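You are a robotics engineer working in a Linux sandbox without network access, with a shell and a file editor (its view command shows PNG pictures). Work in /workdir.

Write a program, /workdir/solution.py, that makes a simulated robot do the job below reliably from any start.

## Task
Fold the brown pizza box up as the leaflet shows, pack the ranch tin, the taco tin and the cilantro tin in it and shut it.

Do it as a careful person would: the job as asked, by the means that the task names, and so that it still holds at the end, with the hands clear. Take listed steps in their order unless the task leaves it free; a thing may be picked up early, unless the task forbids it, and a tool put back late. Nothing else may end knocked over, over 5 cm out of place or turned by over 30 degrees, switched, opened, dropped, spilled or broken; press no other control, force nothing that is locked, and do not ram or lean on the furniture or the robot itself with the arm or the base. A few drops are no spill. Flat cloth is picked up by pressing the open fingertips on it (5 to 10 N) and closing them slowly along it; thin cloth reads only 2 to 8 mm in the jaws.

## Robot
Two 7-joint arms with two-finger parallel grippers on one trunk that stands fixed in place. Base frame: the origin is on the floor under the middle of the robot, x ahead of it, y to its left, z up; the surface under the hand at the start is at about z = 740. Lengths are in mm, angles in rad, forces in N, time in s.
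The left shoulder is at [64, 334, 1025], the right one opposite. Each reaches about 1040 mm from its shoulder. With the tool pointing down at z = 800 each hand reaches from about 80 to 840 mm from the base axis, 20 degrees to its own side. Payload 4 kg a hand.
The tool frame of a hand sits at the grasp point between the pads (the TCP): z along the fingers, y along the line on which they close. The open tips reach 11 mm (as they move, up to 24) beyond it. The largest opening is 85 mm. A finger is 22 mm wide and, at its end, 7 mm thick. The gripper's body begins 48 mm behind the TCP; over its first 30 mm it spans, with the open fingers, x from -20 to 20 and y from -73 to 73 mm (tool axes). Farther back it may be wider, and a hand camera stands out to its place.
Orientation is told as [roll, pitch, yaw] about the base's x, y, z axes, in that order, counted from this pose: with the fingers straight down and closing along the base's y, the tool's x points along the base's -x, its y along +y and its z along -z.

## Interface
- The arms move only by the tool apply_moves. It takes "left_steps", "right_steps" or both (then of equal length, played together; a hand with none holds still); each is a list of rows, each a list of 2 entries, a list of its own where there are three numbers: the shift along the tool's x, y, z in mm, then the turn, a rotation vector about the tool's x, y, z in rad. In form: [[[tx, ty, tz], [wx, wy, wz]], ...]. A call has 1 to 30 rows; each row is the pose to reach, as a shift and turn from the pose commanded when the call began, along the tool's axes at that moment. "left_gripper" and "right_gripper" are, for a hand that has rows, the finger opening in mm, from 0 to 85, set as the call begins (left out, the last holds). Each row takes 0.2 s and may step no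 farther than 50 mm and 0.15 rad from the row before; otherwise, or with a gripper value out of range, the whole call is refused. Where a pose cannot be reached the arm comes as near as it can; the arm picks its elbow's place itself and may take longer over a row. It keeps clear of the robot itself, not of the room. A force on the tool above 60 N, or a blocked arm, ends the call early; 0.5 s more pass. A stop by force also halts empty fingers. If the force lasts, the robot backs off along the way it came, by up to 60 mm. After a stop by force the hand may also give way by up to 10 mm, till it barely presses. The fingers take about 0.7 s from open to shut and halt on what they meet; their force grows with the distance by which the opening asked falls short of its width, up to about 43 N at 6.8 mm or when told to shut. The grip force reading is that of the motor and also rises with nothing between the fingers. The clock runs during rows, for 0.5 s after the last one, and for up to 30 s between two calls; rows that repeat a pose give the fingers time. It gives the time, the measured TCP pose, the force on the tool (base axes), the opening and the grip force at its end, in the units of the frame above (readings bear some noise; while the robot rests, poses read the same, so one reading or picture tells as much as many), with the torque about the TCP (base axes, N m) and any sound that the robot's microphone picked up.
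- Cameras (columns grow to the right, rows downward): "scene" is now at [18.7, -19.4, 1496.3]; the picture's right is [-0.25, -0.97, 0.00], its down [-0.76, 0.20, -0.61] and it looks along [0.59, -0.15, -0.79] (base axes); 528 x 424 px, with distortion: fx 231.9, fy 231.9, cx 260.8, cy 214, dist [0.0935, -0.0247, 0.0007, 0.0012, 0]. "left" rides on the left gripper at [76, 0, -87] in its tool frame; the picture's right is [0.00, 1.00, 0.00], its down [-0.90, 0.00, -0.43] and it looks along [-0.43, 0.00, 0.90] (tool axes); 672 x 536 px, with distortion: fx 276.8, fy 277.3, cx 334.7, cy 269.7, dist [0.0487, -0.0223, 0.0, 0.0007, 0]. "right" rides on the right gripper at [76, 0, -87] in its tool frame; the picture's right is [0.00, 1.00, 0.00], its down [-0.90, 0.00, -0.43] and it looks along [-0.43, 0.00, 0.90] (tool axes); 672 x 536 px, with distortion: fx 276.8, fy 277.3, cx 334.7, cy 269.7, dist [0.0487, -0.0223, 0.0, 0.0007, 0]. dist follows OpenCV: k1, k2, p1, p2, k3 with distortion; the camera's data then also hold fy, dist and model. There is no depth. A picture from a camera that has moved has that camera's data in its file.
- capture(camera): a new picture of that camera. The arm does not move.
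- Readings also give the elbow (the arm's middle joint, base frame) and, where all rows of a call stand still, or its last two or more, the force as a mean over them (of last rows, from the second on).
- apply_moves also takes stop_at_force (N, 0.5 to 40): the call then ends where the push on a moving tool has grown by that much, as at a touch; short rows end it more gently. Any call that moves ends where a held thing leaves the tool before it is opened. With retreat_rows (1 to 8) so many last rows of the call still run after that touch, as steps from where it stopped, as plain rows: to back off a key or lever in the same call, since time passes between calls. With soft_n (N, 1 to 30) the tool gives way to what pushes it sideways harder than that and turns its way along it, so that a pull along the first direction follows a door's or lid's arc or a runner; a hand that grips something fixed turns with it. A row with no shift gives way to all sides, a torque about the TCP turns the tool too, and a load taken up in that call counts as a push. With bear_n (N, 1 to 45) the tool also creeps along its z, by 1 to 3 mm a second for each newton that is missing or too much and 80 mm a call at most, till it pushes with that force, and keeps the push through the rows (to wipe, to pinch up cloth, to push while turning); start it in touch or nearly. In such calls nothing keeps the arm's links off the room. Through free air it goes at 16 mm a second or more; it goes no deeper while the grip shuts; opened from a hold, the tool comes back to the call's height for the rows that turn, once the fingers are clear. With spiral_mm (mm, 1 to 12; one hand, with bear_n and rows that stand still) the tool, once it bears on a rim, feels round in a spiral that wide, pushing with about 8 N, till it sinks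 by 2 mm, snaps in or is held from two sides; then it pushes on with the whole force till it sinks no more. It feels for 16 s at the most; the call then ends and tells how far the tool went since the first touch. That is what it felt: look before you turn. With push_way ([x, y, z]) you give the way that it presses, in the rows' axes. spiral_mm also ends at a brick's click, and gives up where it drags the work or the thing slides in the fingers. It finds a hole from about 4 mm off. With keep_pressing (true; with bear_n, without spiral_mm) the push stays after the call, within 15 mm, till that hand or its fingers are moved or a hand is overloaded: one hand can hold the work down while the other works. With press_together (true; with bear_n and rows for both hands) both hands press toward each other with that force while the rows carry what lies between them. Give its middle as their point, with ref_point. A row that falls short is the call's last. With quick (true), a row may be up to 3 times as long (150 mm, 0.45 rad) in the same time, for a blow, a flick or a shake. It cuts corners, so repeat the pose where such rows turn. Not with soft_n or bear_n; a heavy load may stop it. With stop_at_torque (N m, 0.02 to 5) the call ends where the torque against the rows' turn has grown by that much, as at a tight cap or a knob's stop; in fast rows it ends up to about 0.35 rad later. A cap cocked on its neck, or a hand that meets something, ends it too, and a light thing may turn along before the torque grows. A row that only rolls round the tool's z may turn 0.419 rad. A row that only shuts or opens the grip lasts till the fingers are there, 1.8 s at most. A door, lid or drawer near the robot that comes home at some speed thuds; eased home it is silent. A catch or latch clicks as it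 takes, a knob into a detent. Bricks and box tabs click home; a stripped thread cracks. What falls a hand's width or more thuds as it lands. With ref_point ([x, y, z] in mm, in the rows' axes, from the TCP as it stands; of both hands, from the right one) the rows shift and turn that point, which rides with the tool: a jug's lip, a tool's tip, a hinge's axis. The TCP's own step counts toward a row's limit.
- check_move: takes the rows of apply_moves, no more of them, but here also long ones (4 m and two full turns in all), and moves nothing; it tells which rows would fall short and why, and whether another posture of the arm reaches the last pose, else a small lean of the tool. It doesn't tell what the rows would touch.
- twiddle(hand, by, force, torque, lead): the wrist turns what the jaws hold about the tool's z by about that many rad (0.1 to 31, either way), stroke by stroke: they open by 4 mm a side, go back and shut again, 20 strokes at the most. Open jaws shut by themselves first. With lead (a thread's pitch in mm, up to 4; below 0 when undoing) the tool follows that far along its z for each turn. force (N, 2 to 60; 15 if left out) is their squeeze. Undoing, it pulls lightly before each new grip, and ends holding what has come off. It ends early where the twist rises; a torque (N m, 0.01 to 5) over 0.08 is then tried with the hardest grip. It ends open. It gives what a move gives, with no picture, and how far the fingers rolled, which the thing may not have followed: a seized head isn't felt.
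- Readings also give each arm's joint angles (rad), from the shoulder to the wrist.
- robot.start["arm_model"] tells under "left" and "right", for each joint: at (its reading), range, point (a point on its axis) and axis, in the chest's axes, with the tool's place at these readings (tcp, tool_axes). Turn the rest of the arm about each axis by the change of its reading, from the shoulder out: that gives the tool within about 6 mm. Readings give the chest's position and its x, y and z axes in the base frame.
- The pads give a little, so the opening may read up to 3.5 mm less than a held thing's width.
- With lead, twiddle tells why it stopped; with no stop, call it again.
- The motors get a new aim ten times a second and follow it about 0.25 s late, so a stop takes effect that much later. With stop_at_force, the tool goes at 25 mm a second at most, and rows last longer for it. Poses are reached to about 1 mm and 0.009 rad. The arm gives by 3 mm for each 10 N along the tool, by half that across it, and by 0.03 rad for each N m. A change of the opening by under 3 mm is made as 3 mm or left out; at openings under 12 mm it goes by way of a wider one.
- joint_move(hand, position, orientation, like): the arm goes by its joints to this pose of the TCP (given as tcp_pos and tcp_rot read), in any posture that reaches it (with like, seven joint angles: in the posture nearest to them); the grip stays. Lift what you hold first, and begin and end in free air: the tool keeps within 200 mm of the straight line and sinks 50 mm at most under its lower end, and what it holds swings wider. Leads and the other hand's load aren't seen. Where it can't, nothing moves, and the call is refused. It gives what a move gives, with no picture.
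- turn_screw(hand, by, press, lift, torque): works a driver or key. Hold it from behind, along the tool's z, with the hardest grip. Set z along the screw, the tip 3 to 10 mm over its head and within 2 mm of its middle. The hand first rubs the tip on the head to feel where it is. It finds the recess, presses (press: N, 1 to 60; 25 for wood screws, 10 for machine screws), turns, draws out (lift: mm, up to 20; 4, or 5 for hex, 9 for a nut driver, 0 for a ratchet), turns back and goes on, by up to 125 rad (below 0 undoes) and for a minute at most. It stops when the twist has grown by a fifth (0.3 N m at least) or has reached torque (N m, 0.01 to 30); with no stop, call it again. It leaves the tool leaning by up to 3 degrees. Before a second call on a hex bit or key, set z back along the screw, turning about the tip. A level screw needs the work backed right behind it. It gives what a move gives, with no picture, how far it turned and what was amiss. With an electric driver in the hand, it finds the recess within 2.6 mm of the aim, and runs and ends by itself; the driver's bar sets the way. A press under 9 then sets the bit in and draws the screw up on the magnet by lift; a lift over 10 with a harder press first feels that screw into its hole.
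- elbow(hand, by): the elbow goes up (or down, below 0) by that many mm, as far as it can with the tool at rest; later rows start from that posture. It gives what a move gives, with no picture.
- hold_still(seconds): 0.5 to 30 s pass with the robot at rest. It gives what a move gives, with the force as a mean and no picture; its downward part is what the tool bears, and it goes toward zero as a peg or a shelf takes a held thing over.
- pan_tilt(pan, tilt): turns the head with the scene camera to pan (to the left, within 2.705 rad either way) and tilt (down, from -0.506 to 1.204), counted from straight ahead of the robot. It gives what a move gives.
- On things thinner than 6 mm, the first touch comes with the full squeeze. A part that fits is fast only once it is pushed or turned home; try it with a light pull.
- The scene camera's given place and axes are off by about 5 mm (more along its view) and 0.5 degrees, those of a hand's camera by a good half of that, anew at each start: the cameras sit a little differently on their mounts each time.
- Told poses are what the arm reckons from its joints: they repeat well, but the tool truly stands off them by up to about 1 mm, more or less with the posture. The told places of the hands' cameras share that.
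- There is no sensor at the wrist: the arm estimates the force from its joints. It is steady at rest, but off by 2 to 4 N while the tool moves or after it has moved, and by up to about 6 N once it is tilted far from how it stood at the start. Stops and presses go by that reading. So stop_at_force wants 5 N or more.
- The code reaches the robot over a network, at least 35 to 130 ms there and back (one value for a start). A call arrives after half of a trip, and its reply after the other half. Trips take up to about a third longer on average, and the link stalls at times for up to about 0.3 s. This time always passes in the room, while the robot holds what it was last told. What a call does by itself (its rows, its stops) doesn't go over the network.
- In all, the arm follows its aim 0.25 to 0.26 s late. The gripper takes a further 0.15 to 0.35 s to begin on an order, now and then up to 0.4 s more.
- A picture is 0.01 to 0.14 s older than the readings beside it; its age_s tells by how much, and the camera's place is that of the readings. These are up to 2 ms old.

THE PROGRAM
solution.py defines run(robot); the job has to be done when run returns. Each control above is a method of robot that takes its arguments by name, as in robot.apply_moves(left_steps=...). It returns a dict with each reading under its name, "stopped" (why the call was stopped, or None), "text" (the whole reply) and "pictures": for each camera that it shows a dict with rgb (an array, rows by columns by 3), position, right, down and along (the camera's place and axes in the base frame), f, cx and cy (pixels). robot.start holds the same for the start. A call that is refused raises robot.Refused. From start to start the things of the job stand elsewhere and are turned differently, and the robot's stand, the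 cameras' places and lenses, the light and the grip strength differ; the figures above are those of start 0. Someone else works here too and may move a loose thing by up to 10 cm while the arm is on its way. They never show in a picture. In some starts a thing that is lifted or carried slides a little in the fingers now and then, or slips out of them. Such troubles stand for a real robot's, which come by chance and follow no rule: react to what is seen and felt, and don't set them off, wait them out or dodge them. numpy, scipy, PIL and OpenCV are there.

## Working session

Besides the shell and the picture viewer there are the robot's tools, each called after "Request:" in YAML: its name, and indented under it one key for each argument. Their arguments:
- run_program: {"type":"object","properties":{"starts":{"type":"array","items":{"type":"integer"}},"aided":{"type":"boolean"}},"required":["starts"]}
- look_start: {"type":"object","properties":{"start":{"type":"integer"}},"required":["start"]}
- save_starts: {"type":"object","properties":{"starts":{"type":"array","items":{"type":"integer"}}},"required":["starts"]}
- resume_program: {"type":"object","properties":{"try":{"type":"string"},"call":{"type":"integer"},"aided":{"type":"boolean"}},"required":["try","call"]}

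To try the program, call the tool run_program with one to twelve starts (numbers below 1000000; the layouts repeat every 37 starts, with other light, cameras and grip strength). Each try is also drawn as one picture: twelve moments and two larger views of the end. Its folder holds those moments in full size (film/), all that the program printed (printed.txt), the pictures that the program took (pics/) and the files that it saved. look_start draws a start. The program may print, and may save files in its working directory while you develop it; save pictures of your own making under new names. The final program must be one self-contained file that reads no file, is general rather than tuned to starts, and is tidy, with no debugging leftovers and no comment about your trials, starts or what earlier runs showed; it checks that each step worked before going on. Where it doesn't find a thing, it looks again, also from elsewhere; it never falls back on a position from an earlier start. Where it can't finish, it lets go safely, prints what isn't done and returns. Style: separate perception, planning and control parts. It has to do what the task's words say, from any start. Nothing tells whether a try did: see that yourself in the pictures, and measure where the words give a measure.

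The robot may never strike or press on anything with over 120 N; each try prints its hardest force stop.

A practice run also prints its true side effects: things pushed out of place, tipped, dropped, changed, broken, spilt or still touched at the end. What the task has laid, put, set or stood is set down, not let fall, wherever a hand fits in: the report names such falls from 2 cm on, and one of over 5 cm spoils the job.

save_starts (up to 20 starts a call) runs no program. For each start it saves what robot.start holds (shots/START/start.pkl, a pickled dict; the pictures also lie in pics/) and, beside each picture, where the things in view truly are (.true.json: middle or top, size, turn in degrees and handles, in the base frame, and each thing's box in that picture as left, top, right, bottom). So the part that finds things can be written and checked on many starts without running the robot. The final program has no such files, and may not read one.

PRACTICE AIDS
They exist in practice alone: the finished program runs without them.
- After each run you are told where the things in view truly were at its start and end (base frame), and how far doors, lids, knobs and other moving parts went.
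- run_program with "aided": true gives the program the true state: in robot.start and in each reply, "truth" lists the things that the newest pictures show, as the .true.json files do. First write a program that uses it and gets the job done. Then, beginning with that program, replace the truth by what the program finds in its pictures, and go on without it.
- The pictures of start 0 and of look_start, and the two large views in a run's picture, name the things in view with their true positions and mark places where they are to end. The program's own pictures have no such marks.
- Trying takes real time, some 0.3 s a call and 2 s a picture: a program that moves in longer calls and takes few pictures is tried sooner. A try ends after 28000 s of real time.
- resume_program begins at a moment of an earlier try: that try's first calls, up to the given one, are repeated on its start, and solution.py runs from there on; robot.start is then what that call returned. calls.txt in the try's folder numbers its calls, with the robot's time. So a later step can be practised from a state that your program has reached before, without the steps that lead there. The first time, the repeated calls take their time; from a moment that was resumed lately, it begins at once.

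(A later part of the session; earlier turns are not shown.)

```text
truly, parts that move: brown pizza box left side turns from 90 (shut) to 0 (open) degrees: 0 at the start, 0 to 154.7 on the way, 89.7 at the end; brown pizza box left back ear turns from 90 (shut) to 0 (open) degrees: 0 at the start, -59.1 to 172 on the way, 94.4 at the end; brown pizza box left front ear turns from 90 (shut) to 0 (open) degrees: -0 at the start, -59.1 to 171.1 on the way, 89.6 at the end; brown pizza box left lid wing turns from 90 (shut) to 0 (open) degrees: 0 at the start, 0 to 166.9 on the way, 96.9 at the end; brown pizza box back wall turns from 90 (shut) to 0 (open) degrees: -0 at the start, -0.2 to 90.7 on the way, 88.1 at the end; brown pizza box front wall turns from 90 (shut) to 0 (open) degrees: -0 at the start, -0 to 90.7 on the way, 89.4 at the end; brown pizza box lid turns from 90 (shut) to 0 (open) degrees: 0 at the start, -1.1 to 93.9 on the way, 93.9 at the end; brown pizza box wall top turns from 90 (shut) to 0 (open) degrees: -0 at the start, -0 to 97.7 on the way, 88.9 at the end
The box is folded, packed and shut.

start 2028: the program ran to its end; ended at 597 s after 303 calls; force stops 0; side effects: none; picture: runs/097_start2028/film.png
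truly, at the start (base frame, mm): brown pizza box middle [538.0, -70.0, 741.0], turned 32.0 degrees; ranch tin middle [746.0, -389.0, 758.0], turned 70.0 degrees; brown pizza box inside top [537.0, -69.0, 743.0], turned 32.0 degrees; taco tin middle [655.0, -382.0, 758.0], turned 77.0 degrees; cilantro tin middle [572.0, -343.0, 758.0], turned 84.0 degrees; brown pizza box right back ear middle [578.0, 85.0, 741.0], turned to 0.0 degrees (shut 90.0, open 0.0); brown pizza box back wall middle [479.0, 24.0, 741.0], turned to -0.0 degrees (shut 90.0, open 0.0); brown pizza box right lid wing middle [512.0, 173.0, 741.0], turned to 0.0 degrees (shut 90.0, open 0.0); brown pizza box right side middle [636.0, -9.0, 741.0], turned to 0.0 degrees (shut 90.0, open 0.0); brown pizza box left front ear middle [498.0, -227.0, 741.0], turned to -0.0 degrees (shut 90.0, open 0.0); seasoning board middle [657.0, -374.0, 744.0], turned 75.0 degrees; brown pizza box lid middle [423.0, 115.0, 741.0], turned to -0.0 degrees (shut 90.0, open 0.0); brown pizza box left back ear middle [381.0, -37.0, 741.0], turned to 0.0 degrees (shut 90.0, open 0.0); brown pizza box left lid wing middle [332.0, 62.0, 741.0], turned to 0.0 degrees (shut 90.0, open 0.0); brown pizza box left side middle [439.0, -131.0, 741.0], turned to 0.0 degrees (shut 90.0, open 0.0); brown pizza box lid flap middle [370.0, 201.0, 741.0], turned to 0.0 degrees (shut 90.0, open 0.0)
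truly, at the end (base frame, mm): brown pizza box middle [499.0, -79.0, 741.0], turned 0.0 degrees; brown pizza box wall top middle [499.0, -163.0, 791.0], turned to 88.8 degrees (shut 90.0, open 0.0); brown pizza box front wall middle [499.0, -166.0, 766.0], turned to 89.4 degrees (shut 90.0, open 0.0); brown pizza box inner wall middle [499.0, -159.0, 767.0], turned to 90.4 degrees (shut 90.0, open 0.0); brown pizza box lid flap middle [499.0, -155.0, 765.0], turned to 86.3 degrees (shut 90.0, open 0.0); brown pizza box lid middle [499.0, -73.0, 788.0], turned to 93.5 degrees (shut 90.0, open 0.0); brown pizza box left lid wing middle [413.0, -75.0, 769.0], turned to 94.8 degrees (shut 90.0, open 0.0); brown pizza box right lid wing middle [584.0, -76.0, 769.0], turned to 96.0 degrees (shut 90.0, open 0.0); brown pizza box left side middle [407.0, -79.0, 766.0], turned to 89.6 degrees (shut 90.0, open 0.0); brown pizza box back wall middle [499.0, 8.0, 766.0], turned to 88.3 degrees (shut 90.0, open 0.0); brown pizza box right side middle [590.0, -80.0, 766.0], turned to 91.0 degrees (shut 90.0, open 0.0); brown pizza box left back ear middle [435.0, 1.0, 766.0], turned to 95.5 degrees (shut 90.0, open 0.0); brown pizza box right back ear middle [563.0, 1.0, 765.0], turned to 96.3 degrees (shut 90.0, open 0.0); seasoning board middle [657.0, -374.0, 744.0], turned 75.0 degrees
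truly, parts that move: brown pizza box right back ear turns from 90 (shut) to 0 (open) degrees: 0 at the start, -66.3 to 172 on the way, 96.3 at the end; brown pizza box back wall turns from 90 (shut) to 0 (open) degrees: -0 at the start, -0.2 to 90.7 on the way, 88.3 at the end; brown pizza box right lid wing turns from 90 (shut) to 0 (open) degrees: 0 at the start, 0 to 165.7 on the way, 96 at the end; brown pizza box right side turns from 90 (shut) to 0 (open) degrees: 0 at the start, 0 to 157.1 on the way, 91 at the end; brown pizza box left front ear turns from 90 (shut) to 0 (open) degrees: -0 at the start, -60.5 to 171.7 on the way, 89.6 at the end; brown pizza box lid turns from 90 (shut) to 0 (open) degrees: -0 at the start, -1.3 to 93.5 on the way, 93.5 at the end; brown pizza box left back ear turns from 90 (shut) to 0 (open) degrees: 0 at the start, -60.4 to 172 on the way, 95.5 at the end; brown pizza box left lid wing turns from 90 (shut) to 0 (open) degrees: 0 at the start, 0 to 163.4 on the way, 94.8 at the end
The box is folded, packed and shut.

start 2029: the program ran to its end; ended at 582 s after 298 calls; force stops 0; side effects: none; picture: runs/097_start2029/film.png
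truly, at the start (base frame, mm): brown pizza box middle [510.0, 8.0, 741.0], turned 2.0 degrees; ranch tin middle [725.0, -355.0, 758.0], turned 77.0 degrees; brown pizza box inside top [509.0, 10.0, 743.0], turned 2.0 degrees; taco tin middle [634.0, -359.0, 758.0], turned 84.0 degrees; cilantro tin middle [547.0, -331.0, 758.0], turned 91.0 degrees; brown pizza box left side middle [393.0, 4.0, 741.0], turned to 0.0 degrees (shut 90.0, open 0.0); brown pizza box inner wall middle [515.0, -159.0, 741.0], turned to -0.0 degrees (shut 90.0, open 0.0); brown pizza box left back ear middle [390.0, 114.0, 741.0], turned to 0.0 degrees (shut 90.0, open 0.0); seasoning board middle [635.0, -351.0, 744.0], turned 82.0 degrees; brown pizza box wall top middle [514.0, -131.0, 741.0], turned to -0.0 degrees (shut 90.0, open 0.0); brown pizza box left front ear middle [398.0, -109.0, 741.0], turned to -0.0 degrees (shut 90.0, open 0.0); brown pizza box back wall middle [506.0, 119.0, 741.0], turned to -0.0 degrees (shut 90.0, open 0.0); brown pizza box front wall middle [513.0, -103.0, 741.0], turned to -0.0 degrees (shut 90.0, open 0.0); brown pizza box left lid wing middle [396.0, 225.0, 741.0], turned to 0.0 degrees (shut 90.0, open 0.0); brown pizza box lid middle [502.0, 225.0, 741.0], turned to 0.0 degrees (shut 90.0, open 0.0); brown pizza box right front ear middle [629.0, -100.0, 741.0], turned to -0.0 degrees (shut 90.0, open 0.0)
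truly, at the end (base frame, mm): brown pizza box middle [500.0, -75.0, 741.0], turned 0.0 degrees; brown pizza box wall top middle [499.0, -158.0, 791.0], turned to 90.2 degrees (shut 90.0, open 0.0); brown pizza box front wall middle [499.0, -162.0, 766.0], turned to 89.4 degrees (shut 90.0, open 0.0); brown pizza box inner wall middle [499.0, -154.0, 766.0], turned to 89.0 degrees (shut 90.0, open 0.0); brown pizza box lid flap middle [499.0, -150.0, 764.0], turned to 86.0 degrees (shut 90.0, open 0.0); brown pizza box lid middle [500.0, -68.0, 787.0], turned to 93.9 degrees (shut 90.0, open 0.0); brown pizza box left lid wing middle [415.0, -70.0, 768.0], turned to 96.2 degrees (shut 90.0, open 0.0); brown pizza box right lid wing middle [584.0, -71.0, 768.0], turned to 97.3 degrees (shut 90.0, open 0.0); brown pizza box left side middle [408.0, -74.0, 766.0], turned to 89.8 degrees (shut 90.0, open 0.0); brown pizza box right side middle [590.0, -75.0, 766.0], turned to 91.3 degrees (shut 90.0, open 0.0); brown pizza box back wall middle [500.0, 13.0, 766.0], turned to 88.4 degrees (shut 90.0, open 0.0); brown pizza box left back ear middle [436.0, 6.0, 766.0], turned to 96.2 degrees (shut 90.0, open 0.0); brown pizza box right back ear middle [564.0, 5.0, 765.0], turned to 96.4 degrees (shut 90.0, open 0.0); seasoning board middle [635.0, -351.0, 744.0], turned 82.0 degrees; pizza box leaflet middle [838.0, 40.0, 873.0], turned -103.0 degrees
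truly, parts that move: brown pizza box left side turns from 90 (shut) to 0 (open) degrees: 0 at the start, 0 to 155.5 on the way, 89.8 at the end; brown pizza box inner wall turns from 90 (shut) to 0 (open) degrees: -0 at the start, -1.6 to 107.7 on the way, 89 at the end; brown pizza box left back ear turns from 90 (shut) to 0 (open) degrees: 0 at the start, -60.3 to 172 on the way, 96.2 at the end; brown pizza box wall top turns from 90 (shut) to 0 (open) degrees: -0 at the start, -0 to 98.6 on the way, 90.2 at the end; brown pizza box left front ear turns from 90 (shut) to 0 (open) degrees: -0 at the start, -60.4 to 170.8 on the way, 89.6 at the end; brown pizza box back wall turns from 90 (shut) to 0 (open) degrees: -0 at the start, -0.1 to 90.7 on the way, 88.4 at the end; brown pizza box front wall turns from 90 (shut) to 0 (open) degrees: -0 at the start, -0 to 90.7 on the way, 89.4 at the end; brown pizza box left lid wing turns from 90 (shut) to 0 (open) degrees: 0 at the start, 0 to 165.8 on the way, 96.2 at the end
The box is folded, packed and shut.

start 2030: the program ran to its end; ended at 592 s after 297 calls; force stops 0; side effects: none; picture: runs/097_start2030/film.png
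truly, at the start (base frame, mm): brown pizza box middle [640.0, -77.0, 741.0], turned -3.0 degrees; ranch tin middle [750.0, -498.0, 758.0], turned -74.0 degrees; brown pizza box inside top [640.0, -76.0, 743.0], turned -3.0 degrees; taco tin middle [828.0, -451.0, 758.0], turned -67.0 degrees; cilantro tin middle [918.0, -433.0, 758.0], turned -60.0 degrees; brown pizza box left back ear middle [530.0, 39.0, 741.0], turned to 0.0 degrees (shut 90.0, open 0.0); brown pizza box left side middle [524.0, -71.0, 741.0], turned to -0.0 degrees (shut 90.0, open 0.0); brown pizza box left lid wing middle [546.0, 149.0, 741.0], turned to 0.0 degrees (shut 90.0, open 0.0); brown pizza box inner wall middle [631.0, -244.0, 741.0], turned to -0.0 degrees (shut 90.0, open 0.0); brown pizza box left front ear middle [518.0, -183.0, 741.0], turned to -0.0 degrees (shut 90.0, open 0.0); brown pizza box wall top middle [633.0, -216.0, 741.0], turned to -0.0 degrees (shut 90.0, open 0.0); brown pizza box back wall middle [646.0, 34.0, 741.0], turned to -0.0 degrees (shut 90.0, open 0.0); brown pizza box front wall middle [634.0, -188.0, 741.0], turned to -0.0 degrees (shut 90.0, open 0.0); brown pizza box lid middle [652.0, 140.0, 741.0], turned to 0.0 degrees (shut 90.0, open 0.0); seasoning board middle [831.0, -458.0, 744.0], turned -69.0 degrees
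truly, at the end (base frame, mm): brown pizza box middle [580.0, -77.0, 741.0], turned -1.0 degrees; brown pizza box wall top middle [578.0, -160.0, 791.0], turned to 89.9 degrees (shut 90.0, open 0.0); brown pizza box front wall middle [578.0, -164.0, 766.0], turned to 89.4 degrees (shut 90.0, open 0.0); brown pizza box inner wall middle [578.0, -157.0, 766.0], turned to 89.3 degrees (shut 90.0, open 0.0); brown pizza box lid flap middle [578.0, -152.0, 764.0], turned to 85.7 degrees (shut 90.0, open 0.0); brown pizza box lid middle [580.0, -70.0, 787.0], turned to 94.1 degrees (shut 90.0, open 0.0); brown pizza box right lid wing middle [664.0, -74.0, 768.0], turned to 97.8 degrees (shut 90.0, open 0.0); brown pizza box left lid wing middle [495.0, -71.0, 768.0], turned to 96.1 degrees (shut 90.0, open 0.0); brown pizza box right side middle [671.0, -78.0, 766.0], turned to 91.3 degrees (shut 90.0, open 0.0); brown pizza box left side middle [488.0, -75.0, 766.0], turned to 89.6 degrees (shut 90.0, open 0.0); brown pizza box back wall middle [581.0, 10.0, 766.0], turned to 88.1 degrees (shut 90.0, open 0.0); brown pizza box left back ear middle [517.0, 6.0, 766.0], turned to 92.4 degrees (shut 90.0, open 0.0); brown pizza box right back ear middle [644.0, 3.0, 765.0], turned to 95.3 degrees (shut 90.0, open 0.0); seasoning board middle [831.0, -458.0, 744.0], turned -69.0 degrees
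truly, parts that move: brown pizza box left back ear turns from 90 (shut) to 0 (open) degrees: 0 at the start, -57.5 to 171.1 on the way, 92.4 at the end; brown pizza box left side turns from 90 (shut) to 0 (open) degrees: -0 at the start, -0 to 154.3 on the way, 89.6 at the end; brown pizza box left lid wing turns from 90 (shut) to 0 (open) degrees: 0 at the start, 0 to 165.5 on the way, 96.1 at the end; brown pizza box inner wall turns from 90 (shut) to 0 (open) degrees: -0 at the start, -0.9 to 108.7 on the way, 89.3 at the end; brown pizza box left front ear turns from 90 (shut) to 0 (open) degrees: -0 at the start, -57.5 to 171 on the way, 89.6 at the end; brown pizza box wall top turns from 90 (shut) to 0 (open) degrees: -0 at the start, -0 to 98 on the way, 89.9 at the end; brown pizza box back wall turns from 90 (shut) to 0 (open) degrees: -0 at the start, -0.2 to 90.7 on the way, 88.1 at the end; brown pizza box front wall turns from 90 (shut) to 0 (open) degrees: -0 at the start, -0 to 90.7 on the way, 89.4 at the end
The box is folded, packed and shut.

start 2031: the program ran to its end; ended at 610 s after 303 calls; force stops 0; side effects: none; picture: runs/097_start2031/film.png
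truly, at the start (base frame, mm): brown pizza box middle [548.0, -44.0, 741.0], turned -1.0 degrees; ranch tin middle [783.0, -413.0, 758.0], turned 74.0 degrees; brown pizza box inside top [548.0, -43.0, 743.0], turned -1.0 degrees; taco tin middle [692.0, -411.0, 758.0], turned 81.0 degrees; cilantro tin middle [606.0, -379.0, 758.0], turned 88.0 degrees; brown pizza box left side middle [432.0, -41.0, 741.0], turned to 0.0 degrees (shut 90.0, open 0.0); brown pizza box left back ear middle [435.0, 69.0, 741.0], turned to 0.0 degrees (shut 90.0, open 0.0); brown pizza box left front ear middle [429.0, -154.0, 741.0], turned to -0.0 degrees (shut 90.0, open 0.0); brown pizza box back wall middle [550.0, 67.0, 741.0], turned to -0.0 degrees (shut 90.0, open 0.0); brown pizza box front wall middle [545.0, -156.0, 741.0], turned to -0.0 degrees (shut 90.0, open 0.0); brown pizza box left lid wing middle [447.0, 179.0, 741.0], turned to 0.0 degrees (shut 90.0, open 0.0); brown pizza box wall top middle [544.0, -184.0, 741.0], turned to -0.0 degrees (shut 90.0, open 0.0); brown pizza box inner wall middle [543.0, -211.0, 741.0], turned to -0.0 degrees (shut 90.0, open 0.0); brown pizza box lid middle [553.0, 173.0, 741.0], turned to 0.0 degrees (shut 90.0, open 0.0); brown pizza box right side middle [664.0, -47.0, 741.0], turned to 0.0 degrees (shut 90.0, open 0.0); brown pizza box right back ear middle [666.0, 63.0, 741.0], turned to 0.0 degrees (shut 90.0, open 0.0)
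truly, at the end (base frame, mm): brown pizza box middle [493.0, -77.0, 741.0], turned 0.0 degrees; brown pizza box wall top middle [493.0, -160.0, 791.0], turned to 88.6 degrees (shut 90.0, open 0.0); brown pizza box front wall middle [493.0, -163.0, 766.0], turned to 89.4 degrees (shut 90.0, open 0.0); brown pizza box inner wall middle [493.0, -156.0, 767.0], turned to 90.5 degrees (shut 90.0, open 0.0); brown pizza box lid flap middle [493.0, -152.0, 765.0], turned to 85.9 degrees (shut 90.0, open 0.0); brown pizza box lid middle [493.0, -70.0, 788.0], turned to 93.9 degrees (shut 90.0, open 0.0); brown pizza box right lid wing middle [578.0, -73.0, 769.0], turned to 95.8 degrees (shut 90.0, open 0.0); brown pizza box left lid wing middle [407.0, -72.0, 768.0], turned to 92.6 degrees (shut 90.0, open 0.0); brown pizza box left side middle [401.0, -76.0, 766.0], turned to 89.6 degrees (shut 90.0, open 0.0); brown pizza box right side middle [584.0, -77.0, 766.0], turned to 91.3 degrees (shut 90.0, open 0.0); brown pizza box back wall middle [493.0, 11.0, 766.0], turned to 88.1 degrees (shut 90.0, open 0.0); brown pizza box left back ear middle [429.0, 5.0, 766.0], turned to 94.0 degrees (shut 90.0, open 0.0); brown pizza box right back ear middle [557.0, 4.0, 765.0], turned to 95.5 degrees (shut 90.0, open 0.0); seasoning board middle [693.0, -404.0, 744.0], turned 79.0 degrees; pizza box leaflet middle [888.0, -43.0, 873.0], turned -90.0 degrees
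truly, parts that move: brown pizza box left side turns from 90 (shut) to 0 (open) degrees: 0 at the start, 0 to 153.9 on the way, 89.6 at the end; brown pizza box left back ear turns from 90 (shut) to 0 (open) degrees: 0 at the start, -55.5 to 172 on the way, 94 at the end; brown pizza box left front ear turns from 90 (shut) to 0 (open) degrees: -0 at the start, -55.6 to 171.6 on the way, 89.6 at the end; brown pizza box back wall turns from 90 (shut) to 0 (open) degrees: -0 at the start, -0.2 to 90.7 on the way, 88.1 at the end; brown pizza box front wall turns from 90 (shut) to 0 (open) degrees: -0 at the start, -0 to 90.7 on the way, 89.4 at the end; brown pizza box left lid wing turns from 90 (shut) to 0 (open) degrees: 0 at the start, 0 to 159.8 on the way, 92.6 at the end; brown pizza box wall top turns from 90 (shut) to 0 (open) degrees: -0 at the start, -0 to 97.5 on the way, 88.6 at the end; brown pizza box inner wall turns from 90 (shut) to 0 (open) degrees: -0 at the start, -1 to 109.9 on the way, 90.5 at the end
The box is folded, packed and shut.

start 2032: the program ran to its end; ended at 602 s after 304 calls; force stops 0; side effects: none; picture: runs/097_start2032/film.png
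truly, at the start (base frame, mm): brown pizza box middle [618.0, 6.0, 741.0], turned 9.0 degrees; ranch tin middle [583.0, -331.0, 758.0], turned -80.0 degrees; brown pizza box inside top [618.0, 8.0, 743.0], turned 9.0 degrees; taco tin middle [666.0, -293.0, 758.0], turned -73.0 degrees; cilantro tin middle [757.0, -286.0, 758.0], turned -66.0 degrees; brown pizza box left back ear middle [486.0, 97.0, 741.0], turned to 0.0 degrees (shut 90.0, open 0.0); brown pizza box left side middle [504.0, -12.0, 741.0], turned to 0.0 degrees (shut 90.0, open 0.0); brown pizza box left lid wing middle [478.0, 207.0, 741.0], turned to 0.0 degrees (shut 90.0, open 0.0); brown pizza box back wall middle [601.0, 116.0, 741.0], turned to -0.0 degrees (shut 90.0, open 0.0); brown pizza box left front ear middle [522.0, -123.0, 741.0], turned to -0.0 degrees (shut 90.0, open 0.0); brown pizza box lid middle [584.0, 221.0, 741.0], turned to 0.0 degrees (shut 90.0, open 0.0); brown pizza box front wall middle [636.0, -104.0, 741.0], turned to -0.0 degrees (shut 90.0, open 0.0); brown pizza box wall top middle [641.0, -131.0, 741.0], turned to -0.0 degrees (shut 90.0, open 0.0); brown pizza box right back ear middle [715.0, 134.0, 741.0], turned to 0.0 degrees (shut 90.0, open 0.0); brown pizza box right side middle [733.0, 25.0, 741.0], turned to 0.0 degrees (shut 90.0, open 0.0); brown pizza box inner wall middle [645.0, -158.0, 741.0], turned to -0.0 degrees (shut 90.0, open 0.0)
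truly, at the end (base frame, mm): brown pizza box middle [495.0, -60.0, 741.0], turned -1.0 degrees; brown pizza box wall top middle [494.0, -143.0, 791.0], turned to 89.5 degrees (shut 90.0, open 0.0); brown pizza box front wall middle [494.0, -146.0, 766.0], turned to 89.4 degrees (shut 90.0, open 0.0); brown pizza box inner wall middle [494.0, -139.0, 766.0], turned to 89.7 degrees (shut 90.0, open 0.0); brown pizza box lid flap middle [494.0, -135.0, 765.0], turned to 85.9 degrees (shut 90.0, open 0.0); brown pizza box lid middle [495.0, -53.0, 788.0], turned to 93.9 degrees (shut 90.0, open 0.0); brown pizza box left lid wing middle [410.0, -55.0, 769.0], turned to 96.5 degrees (shut 90.0, open 0.0); brown pizza box right lid wing middle [580.0, -57.0, 769.0], turned to 96.7 degrees (shut 90.0, open 0.0); brown pizza box left side middle [404.0, -59.0, 766.0], turned to 90.1 degrees (shut 90.0, open 0.0); brown pizza box right side middle [586.0, -61.0, 766.0], turned to 91.3 degrees (shut 90.0, open 0.0); brown pizza box back wall middle [496.0, 28.0, 766.0], turned to 88.1 degrees (shut 90.0, open 0.0); brown pizza box left back ear middle [432.0, 22.0, 766.0], turned to 94.7 degrees (shut 90.0, open 0.0); brown pizza box right back ear middle [560.0, 20.0, 765.0], turned to 95.8 degrees (shut 90.0, open 0.0); seasoning board middle [668.0, -300.0, 744.0], turned -75.0 degrees
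truly, parts that move: brown pizza box left back ear turns from 90 (shut) to 0 (open) degrees: 0 at the start, -61.2 to 171.9 on the way, 94.7 at the end; brown pizza box left side turns from 90 (shut) to 0 (open) degrees: 0 at the start, -0.2 to 155.5 on the way, 90.1 at the end; brown pizza box left lid wing turns from 90 (shut) to 0 (open) degrees: 0 at the start, 0 to 166.1 on the way, 96.5 at the end; brown pizza box back wall turns from 90 (shut) to 0 (open) degrees: -0 at the start, -0.2 to 90.7 on the way, 88.1 at the end; brown pizza box left front ear turns from 90 (shut) to 0 (open) degrees: -0 at the start, -61.3 to 171.8 on the way, 89.6 at the end; brown pizza box lid turns from 90 (shut) to 0 (open) degrees: 0 at the start, -1.3 to 93.9 on the way, 93.9 at the end; brown pizza box front wall turns from 90 (shut) to 0 (open) degrees: -0 at the start, -0 to 90.7 on the way, 89.4 at the end; brown pizza box wall top turns from 90 (shut) to 0 (open) degrees: -0 at the start, -0 to 98.4 on the way, 89.5 at the end
The box is folded, packed and shut.

start 2033: the program ran to its end; ended at 589 s after 308 calls; force stops 0; side effects: none; picture: runs/097_start2033/film.png
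truly, at the start (base frame, mm): brown pizza box middle [564.0, -59.0, 741.0], turned -20.0 degrees; ranch tin middle [699.0, -379.0, 758.0], turned 78.0 degrees; brown pizza box inside top [565.0, -57.0, 743.0], turned -20.0 degrees; taco tin middle [608.0, -384.0, 758.0], turned 85.0 degrees; cilantro tin middle [521.0, -358.0, 758.0], turned 92.0 degrees; brown pizza box left back ear middle [494.0, 85.0, 741.0], turned to 0.0 degrees (shut 90.0, open 0.0); brown pizza box left side middle [455.0, -19.0, 741.0], turned to 0.0 degrees (shut 90.0, open 0.0); brown pizza box back wall middle [603.0, 45.0, 741.0], turned to -0.0 degrees (shut 90.0, open 0.0); brown pizza box left lid wing middle [541.0, 185.0, 741.0], turned to 0.0 degrees (shut 90.0, open 0.0); brown pizza box left front ear middle [416.0, -124.0, 741.0], turned to -0.0 degrees (shut 90.0, open 0.0); brown pizza box lid middle [640.0, 145.0, 741.0], turned to 0.0 degrees (shut 90.0, open 0.0); brown pizza box front wall middle [526.0, -163.0, 741.0], turned to -0.0 degrees (shut 90.0, open 0.0); seasoning board middle [609.0, -376.0, 744.0], turned 83.0 degrees; brown pizza box wall top middle [516.0, -190.0, 741.0], turned to -0.0 degrees (shut 90.0, open 0.0); brown pizza box right back ear middle [712.0, 5.0, 741.0], turned to 0.0 degrees (shut 90.0, open 0.0); brown pizza box right side middle [673.0, -99.0, 741.0], turned to 0.0 degrees (shut 90.0, open 0.0)
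truly, at the end (base frame, mm): brown pizza box middle [496.0, -77.0, 741.0], turned -1.0 degrees; brown pizza box wall top middle [494.0, -161.0, 791.0], turned to 89.3 degrees (shut 90.0, open 0.0); brown pizza box front wall middle [493.0, -164.0, 766.0], turned to 89.4 degrees (shut 90.0, open 0.0); brown pizza box inner wall middle [494.0, -157.0, 766.0], turned to 89.9 degrees (shut 90.0, open 0.0); brown pizza box lid flap middle [494.0, -153.0, 764.0], turned to 85.8 degrees (shut 90.0, open 0.0); brown pizza box lid middle [496.0, -71.0, 787.0], turned to 94.1 degrees (shut 90.0, open 0.0); brown pizza box left lid wing middle [411.0, -71.0, 768.0], turned to 95.5 degrees (shut 90.0, open 0.0); brown pizza box right lid wing middle [581.0, -75.0, 768.0], turned to 96.7 degrees (shut 90.0, open 0.0); brown pizza box left side middle [404.0, -75.0, 766.0], turned to 89.8 degrees (shut 90.0, open 0.0); brown pizza box right side middle [587.0, -80.0, 766.0], turned to 91.3 degrees (shut 90.0, open 0.0); brown pizza box back wall middle [498.0, 10.0, 766.0], turned to 88.2 degrees (shut 90.0, open 0.0); brown pizza box left back ear middle [434.0, 5.0, 766.0], turned to 95.1 degrees (shut 90.0, open 0.0); brown pizza box right back ear middle [561.0, 1.0, 765.0], turned to 96.3 degrees (shut 90.0, open 0.0); seasoning board middle [609.0, -376.0, 744.0], turned 83.0 degrees
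truly, parts that move: brown pizza box left back ear turns from 90 (shut) to 0 (open) degrees: 0 at the start, -61.3 to 171.4 on the way, 95.1 at the end; brown pizza box left side turns from 90 (shut) to 0 (open) degrees: 0 at the start, -0.3 to 155.4 on the way, 89.8 at the end; brown pizza box back wall turns from 90 (shut) to 0 (open) degrees: -0 at the start, -0.2 to 90.7 on the way, 88.2 at the end; brown pizza box left lid wing turns from 90 (shut) to 0 (open) degrees: 0 at the start, -0.9 to 164.7 on the way, 95.5 at the end; brown pizza box left front ear turns from 90 (shut) to 0 (open) degrees: -0 at the start, -61.3 to 171.5 on the way, 89.6 at the end; brown pizza box lid turns from 90 (shut) to 0 (open) degrees: 0 at the start, -1.3 to 94.1 on the way, 94.1 at the end; brown pizza box front wall turns from 90 (shut) to 0 (open) degrees: -0 at the start, -0 to 90.7 on the way, 89.4 at the end; brown pizza box wall top turns from 90 (shut) to 0 (open) degrees: -0 at the start, -0 to 98.2 on the way, 89.3 at the end
The box is folded, packed and shut.

start 2034: the program ran to its end; ended at 597 s after 292 calls; force stops 0; side effects: none; picture: runs/097_start2034/film.png
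truly, at the start (base frame, mm): brown pizza box middle [653.0, 15.0, 741.0], turned 1.0 degrees; ranch tin middle [604.0, -378.0, 758.0], turned -106.0 degrees; brown pizza box inside top [653.0, 17.0, 743.0], turned 1.0 degrees; taco tin middle [695.0, -379.0, 758.0], turned -99.0 degrees; cilantro tin middle [781.0, -411.0, 758.0], turned -92.0 degrees; brown pizza box left side middle [537.0, 13.0, 741.0], turned to 0.0 degrees (shut 90.0, open 0.0); brown pizza box left back ear middle [536.0, 124.0, 741.0], turned to 0.0 degrees (shut 90.0, open 0.0); brown pizza box left front ear middle [539.0, -99.0, 741.0], turned to -0.0 degrees (shut 90.0, open 0.0); brown pizza box left lid wing middle [544.0, 234.0, 741.0], turned to 0.0 degrees (shut 90.0, open 0.0); brown pizza box back wall middle [652.0, 126.0, 741.0], turned to -0.0 degrees (shut 90.0, open 0.0); brown pizza box front wall middle [655.0, -96.0, 741.0], turned to -0.0 degrees (shut 90.0, open 0.0); brown pizza box lid middle [650.0, 232.0, 741.0], turned to 0.0 degrees (shut 90.0, open 0.0); brown pizza box wall top middle [655.0, -124.0, 741.0], turned to -0.0 degrees (shut 90.0, open 0.0); brown pizza box inner wall middle [655.0, -152.0, 741.0], turned to -0.0 degrees (shut 90.0, open 0.0); brown pizza box right side middle [769.0, 16.0, 741.0], turned to 0.0 degrees (shut 90.0, open 0.0); brown pizza box right back ear middle [768.0, 127.0, 741.0], turned to 0.0 degrees (shut 90.0, open 0.0)
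truly, at the end (base frame, mm): brown pizza box middle [578.0, -75.0, 741.0], turned -1.0 degrees; cilantro tin middle [621.0, -94.0, 753.0], turned -32.0 degrees; brown pizza box wall top middle [576.0, -159.0, 790.0], turned to 90.9 degrees (shut 90.0, open 0.0); brown pizza box front wall middle [576.0, -162.0, 766.0], turned to 89.4 degrees (shut 90.0, open 0.0); brown pizza box inner wall middle [577.0, -155.0, 766.0], turned to 88.3 degrees (shut 90.0, open 0.0); brown pizza box lid flap middle [577.0, -150.0, 764.0], turned to 85.7 degrees (shut 90.0, open 0.0); brown pizza box lid middle [578.0, -68.0, 787.0], turned to 94.1 degrees (shut 90.0, open 0.0); brown pizza box left lid wing middle [494.0, -69.0, 768.0], turned to 96.5 degrees (shut 90.0, open 0.0); brown pizza box right lid wing middle [663.0, -73.0, 768.0], turned to 96.5 degrees (shut 90.0, open 0.0); brown pizza box left side middle [487.0, -73.0, 766.0], turned to 90.5 degrees (shut 90.0, open 0.0); brown pizza box right side middle [669.0, -77.0, 766.0], turned to 91.4 degrees (shut 90.0, open 0.0); brown pizza box back wall middle [580.0, 12.0, 766.0], turned to 88.1 degrees (shut 90.0, open 0.0); brown pizza box left back ear middle [516.0, 7.0, 766.0], turned to 95.0 degrees (shut 90.0, open 0.0); brown pizza box right back ear middle [644.0, 4.0, 765.0], turned to 95.9 degrees (shut 90.0, open 0.0); seasoning board middle [694.0, -387.0, 744.0], turned -101.0 degrees
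truly, parts that move: brown pizza box left side turns from 90 (shut) to 0 (open) degrees: 0 at the start, 0 to 156 on the way, 90.5 at the end; brown pizza box left back ear turns from 90 (shut) to 0 (open) degrees: 0 at the start, -62.6 to 172 on the way, 95 at the end; brown pizza box left front ear turns from 90 (shut) to 0 (open) degrees: -0 at the start, -62.7 to 171.9 on the way, 89.6 at the end; brown pizza box left lid wing turns from 90 (shut) to 0 (open) degrees: 0 at the start, -0.7 to 166.2 on the way, 96.5 at the end; brown pizza box back wall turns from 90 (shut) to 0 (open) degrees: -0 at the start, -0.2 to 90.7 on the way, 88.1 at the end; brown pizza box front wall turns from 90 (shut) to 0 (open) degrees: -0 at the start, -0 to 90.7 on the way, 89.4 at the end; brown pizza box lid turns from 90 (shut) to 0 (open) degrees: 0 at the start, -1.2 to 94.1 on the way, 94.1 at the end; brown pizza box wall top turns from 90 (shut) to 0 (open) degrees: -0 at the start, -0 to 98 on the way, 90.9 at the end
The box is folded, packed and shut.

start 2035: the program ran to its end; ended at 600 s after 302 calls; force stops 0; side effects: none; picture: runs/097_start2035/film.png
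truly, at the start (base frame, mm): brown pizza box middle [545.0, -119.0, 741.0], turned 28.0 degrees; ranch tin middle [579.0, -451.0, 758.0], turned -95.0 degrees; brown pizza box inside top [545.0, -117.0, 743.0], turned 28.0 degrees; taco tin middle [669.0, -435.0, 758.0], turned -88.0 degrees; cilantro tin middle [759.0, -450.0, 758.0], turned -81.0 degrees; brown pizza box left lid wing middle [347.0, 24.0, 741.0], turned to 0.0 degrees (shut 90.0, open 0.0); brown pizza box left back ear middle [391.0, -77.0, 741.0], turned to 0.0 degrees (shut 90.0, open 0.0); brown pizza box lid middle [442.0, 72.0, 741.0], turned to -0.0 degrees (shut 90.0, open 0.0); brown pizza box back wall middle [492.0, -21.0, 741.0], turned to -0.0 degrees (shut 90.0, open 0.0); brown pizza box lid flap middle [393.0, 161.0, 741.0], turned to 0.0 degrees (shut 90.0, open 0.0); brown pizza box left side middle [443.0, -174.0, 741.0], turned to 0.0 degrees (shut 90.0, open 0.0); brown pizza box right lid wing middle [533.0, 125.0, 741.0], turned to 0.0 degrees (shut 90.0, open 0.0); brown pizza box right back ear middle [594.0, 34.0, 741.0], turned to 0.0 degrees (shut 90.0, open 0.0); brown pizza box right side middle [647.0, -64.0, 741.0], turned to 0.0 degrees (shut 90.0, open 0.0); brown pizza box left front ear middle [497.0, -273.0, 741.0], turned to -0.0 degrees (shut 90.0, open 0.0); brown pizza box front wall middle [598.0, -217.0, 741.0], turned to -0.0 degrees (shut 90.0, open 0.0)
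truly, at the end (base frame, mm): brown pizza box middle [498.0, -77.0, 741.0], turned -1.0 degrees; taco tin middle [497.0, -39.0, 753.0], turned -29.0 degrees; brown pizza box wall top middle [497.0, -161.0, 791.0], turned to 89.9 degrees (shut 90.0, open 0.0); brown pizza box front wall middle [497.0, -164.0, 766.0], turned to 89.4 degrees (shut 90.0, open 0.0); brown pizza box inner wall middle [497.0, -157.0, 766.0], turned to 89.3 degrees (shut 90.0, open 0.0); brown pizza box lid flap middle [497.0, -153.0, 764.0], turned to 85.7 degrees (shut 90.0, open 0.0); brown pizza box lid middle [498.0, -71.0, 787.0], turned to 94.1 degrees (shut 90.0, open 0.0); brown pizza box left lid wing middle [413.0, -72.0, 768.0], turned to 96.1 degrees (shut 90.0, open 0.0); brown pizza box right lid wing middle [583.0, -74.0, 768.0], turned to 96.1 degrees (shut 90.0, open 0.0); brown pizza box left side middle [407.0, -76.0, 766.0], turned to 90.2 degrees (shut 90.0, open 0.0); brown pizza box back wall middle [500.0, 10.0, 766.0], turned to 88.1 degrees (shut 90.0, open 0.0); brown pizza box right side middle [590.0, -78.0, 766.0], turned to 90.4 degrees (shut 90.0, open 0.0); brown pizza box left back ear middle [435.0, 5.0, 766.0], turned to 94.7 degrees (shut 90.0, open 0.0); brown pizza box right back ear middle [563.0, 3.0, 766.0], turned to 94.8 degrees (shut 90.0, open 0.0); seasoning board middle [669.0, -443.0, 744.0], turned -90.0 degrees; pizza box leaflet middle [882.0, -100.0, 873.0], turned -81.0 degrees
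truly, parts that move: brown pizza box left lid wing turns from 90 (shut) to 0 (open) degrees: 0 at the start, 0 to 165.8 on the way, 96.1 at the end; brown pizza box left back ear turns from 90 (shut) to 0 (open) degrees: 0 at the start, -61.1 to 172 on the way, 94.7 at the end; brown pizza box lid turns from 90 (shut) to 0 (open) degrees: -0 at the start, -1.1 to 94.1 on the way, 94.1 at the end; brown pizza box back wall turns from 90 (shut) to 0 (open) degrees: -0 at the start, -0.1 to 90.7 on the way, 88.1 at the end; brown pizza box lid flap turns from 90 (shut) to 0 (open) degrees: 0 at the start, 0 to 111.9 on the way, 85.7 at the end; brown pizza box left side turns from 90 (shut) to 0 (open) degrees: 0 at the start, 0 to 155.4 on the way, 90.2 at the end; brown pizza box right lid wing turns from 90 (shut) to 0 (open) degrees: 0 at the start, 0 to 166 on the way, 96.1 at the end; brown pizza box right back ear turns from 90 (shut) to 0 (open) degrees: 0 at the start, -63 to 172 on the way, 94.8 at the end
The box is folded, packed and shut.

start 2036: the program ran to its end; ended at 610 s after 309 calls; force stops 0; side effects: none; picture: runs/097_start2036/film.png
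truly, at the start (base frame, mm): brown pizza box middle [617.0, -48.0, 741.0], turned -9.0 degrees; ranch tin middle [789.0, -311.0, 758.0], turned 112.0 degrees; brown pizza box inside top [617.0, -47.0, 743.0], turned -9.0 degrees; taco tin middle [716.0, -366.0, 758.0], turned 119.0 degrees; cilantro tin middle [629.0, -393.0, 758.0], turned 126.0 degrees; brown pizza box left back ear middle [519.0, 79.0, 741.0], turned to 0.0 degrees (shut 90.0, open 0.0); brown pizza box inner wall middle [592.0, -213.0, 741.0], turned to 0.0 degrees (shut 90.0, open 0.0); brown pizza box back wall middle [634.0, 62.0, 741.0], turned to -0.0 degrees (shut 90.0, open 0.0); brown pizza box wall top middle [596.0, -186.0, 741.0], turned to -0.0 degrees (shut 90.0, open 0.0); brown pizza box left lid wing middle [545.0, 186.0, 741.0], turned to 0.0 degrees (shut 90.0, open 0.0); brown pizza box left side middle [502.0, -31.0, 741.0], turned to 0.0 degrees (shut 90.0, open 0.0); brown pizza box left front ear middle [485.0, -142.0, 741.0], turned to -0.0 degrees (shut 90.0, open 0.0); seasoning board middle [713.0, -359.0, 744.0], turned 117.0 degrees; brown pizza box front wall middle [600.0, -158.0, 741.0], turned to -0.0 degrees (shut 90.0, open 0.0); brown pizza box lid middle [649.0, 167.0, 741.0], turned to 0.0 degrees (shut 90.0, open 0.0); brown pizza box right back ear middle [748.0, 44.0, 741.0], turned to 0.0 degrees (shut 90.0, open 0.0)
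truly, at the end (base frame, mm): brown pizza box middle [529.0, -79.0, 741.0], turned 0.0 degrees; brown pizza box wall top middle [529.0, -162.0, 791.0], turned to 89.2 degrees (shut 90.0, open 0.0); brown pizza box front wall middle [529.0, -165.0, 766.0], turned to 89.4 degrees (shut 90.0, open 0.0); brown pizza box inner wall middle [529.0, -158.0, 766.0], turned to 89.9 degrees (shut 90.0, open 0.0); brown pizza box lid flap middle [529.0, -154.0, 766.0], turned to 86.2 degrees (shut 90.0, open 0.0); brown pizza box lid middle [529.0, -72.0, 788.0], turned to 93.6 degrees (shut 90.0, open 0.0); brown pizza box left lid wing middle [444.0, -75.0, 769.0], turned to 96.1 degrees (shut 90.0, open 0.0); brown pizza box right lid wing middle [615.0, -74.0, 769.0], turned to 93.4 degrees (shut 90.0, open 0.0); brown pizza box left side middle [438.0, -79.0, 766.0], turned to 89.8 degrees (shut 90.0, open 0.0); brown pizza box right side middle [620.0, -78.0, 766.0], turned to 91.3 degrees (shut 90.0, open 0.0); brown pizza box back wall middle [529.0, 9.0, 766.0], turned to 88.0 degrees (shut 90.0, open 0.0); brown pizza box left back ear middle [465.0, 3.0, 766.0], turned to 93.7 degrees (shut 90.0, open 0.0); brown pizza box right back ear middle [592.0, 3.0, 765.0], turned to 94.8 degrees (shut 90.0, open 0.0); seasoning board middle [713.0, -359.0, 744.0], turned 117.0 degrees
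truly, parts that move: brown pizza box left back ear turns from 90 (shut) to 0 (open) degrees: 0 at the start, -58 to 171.5 on the way, 93.7 at the end; brown pizza box inner wall turns from 90 (shut) to 0 (open) degrees: 0 at the start, -1.3 to 110.3 on the way, 89.9 at the end; brown pizza box back wall turns from 90 (shut) to 0 (open) degrees: -0 at the start, -0.3 to 90.7 on the way, 88 at the end; brown pizza box wall top turns from 90 (shut) to 0 (open) degrees: -0 at the start, -0 to 97.8 on the way, 89.2 at the end; brown pizza box left lid wing turns from 90 (shut) to 0 (open) degrees: 0 at the start, -0.3 to 165.4 on the way, 96.1 at the end; brown pizza box left side turns from 90 (shut) to 0 (open) degrees: 0 at the start, -0.1 to 154.4 on the way, 89.8 at the end; brown pizza box left front ear turns from 90 (shut) to 0 (open) degrees: -0 at the start, -58 to 168.2 on the way, 89.6 at the end; brown pizza box front wall turns from 90 (shut) to 0 (open) degrees: -0 at the start, -0 to 90.7 on the way, 89.4 at the end
The box is folded, packed and shut.
```

```bash
cd /workdir && md5sum solution.py dev/final_096.py && python3 dev/sheet.py 097 && ls -la dev/o.png && cat dev/sheet.py | head -40
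```

```text
3ff180e25d72a8ff8d720df96f51b678  solution.py
3ff180e25d72a8ff8d720df96f51b678  dev/final_096.py
-rw-r--r-- 1 agent agent 2083698 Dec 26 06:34 dev/o.png
import sys,glob,cv2,numpy as np
tiles=[]
for r in sorted(glob.glob(f'runs/{sys.argv[1]}_*')):
    p=sorted(glob.glob(r+'/pics/*.png'))[-2:]
    ims=[cv2.resize(cv2.imread(f)[40:460,110:560],(240,224),interpolation=cv2.INTER_AREA) for f in p]
    t=np.clip(np.hstack(ims)*1.3,0,255).astype(np.uint8); cv2.putText(t,r.split('start')[1],(4,16),0,0.6,(255,255,255),2); tiles.append(t)
while len(tiles)%3: tiles.append(0*tiles[0])
cv2.imwrite('dev/o.png',np.vstack([np.hstack(tiles[i:i+3]) for i in range(0,len(tiles),3)]))
```

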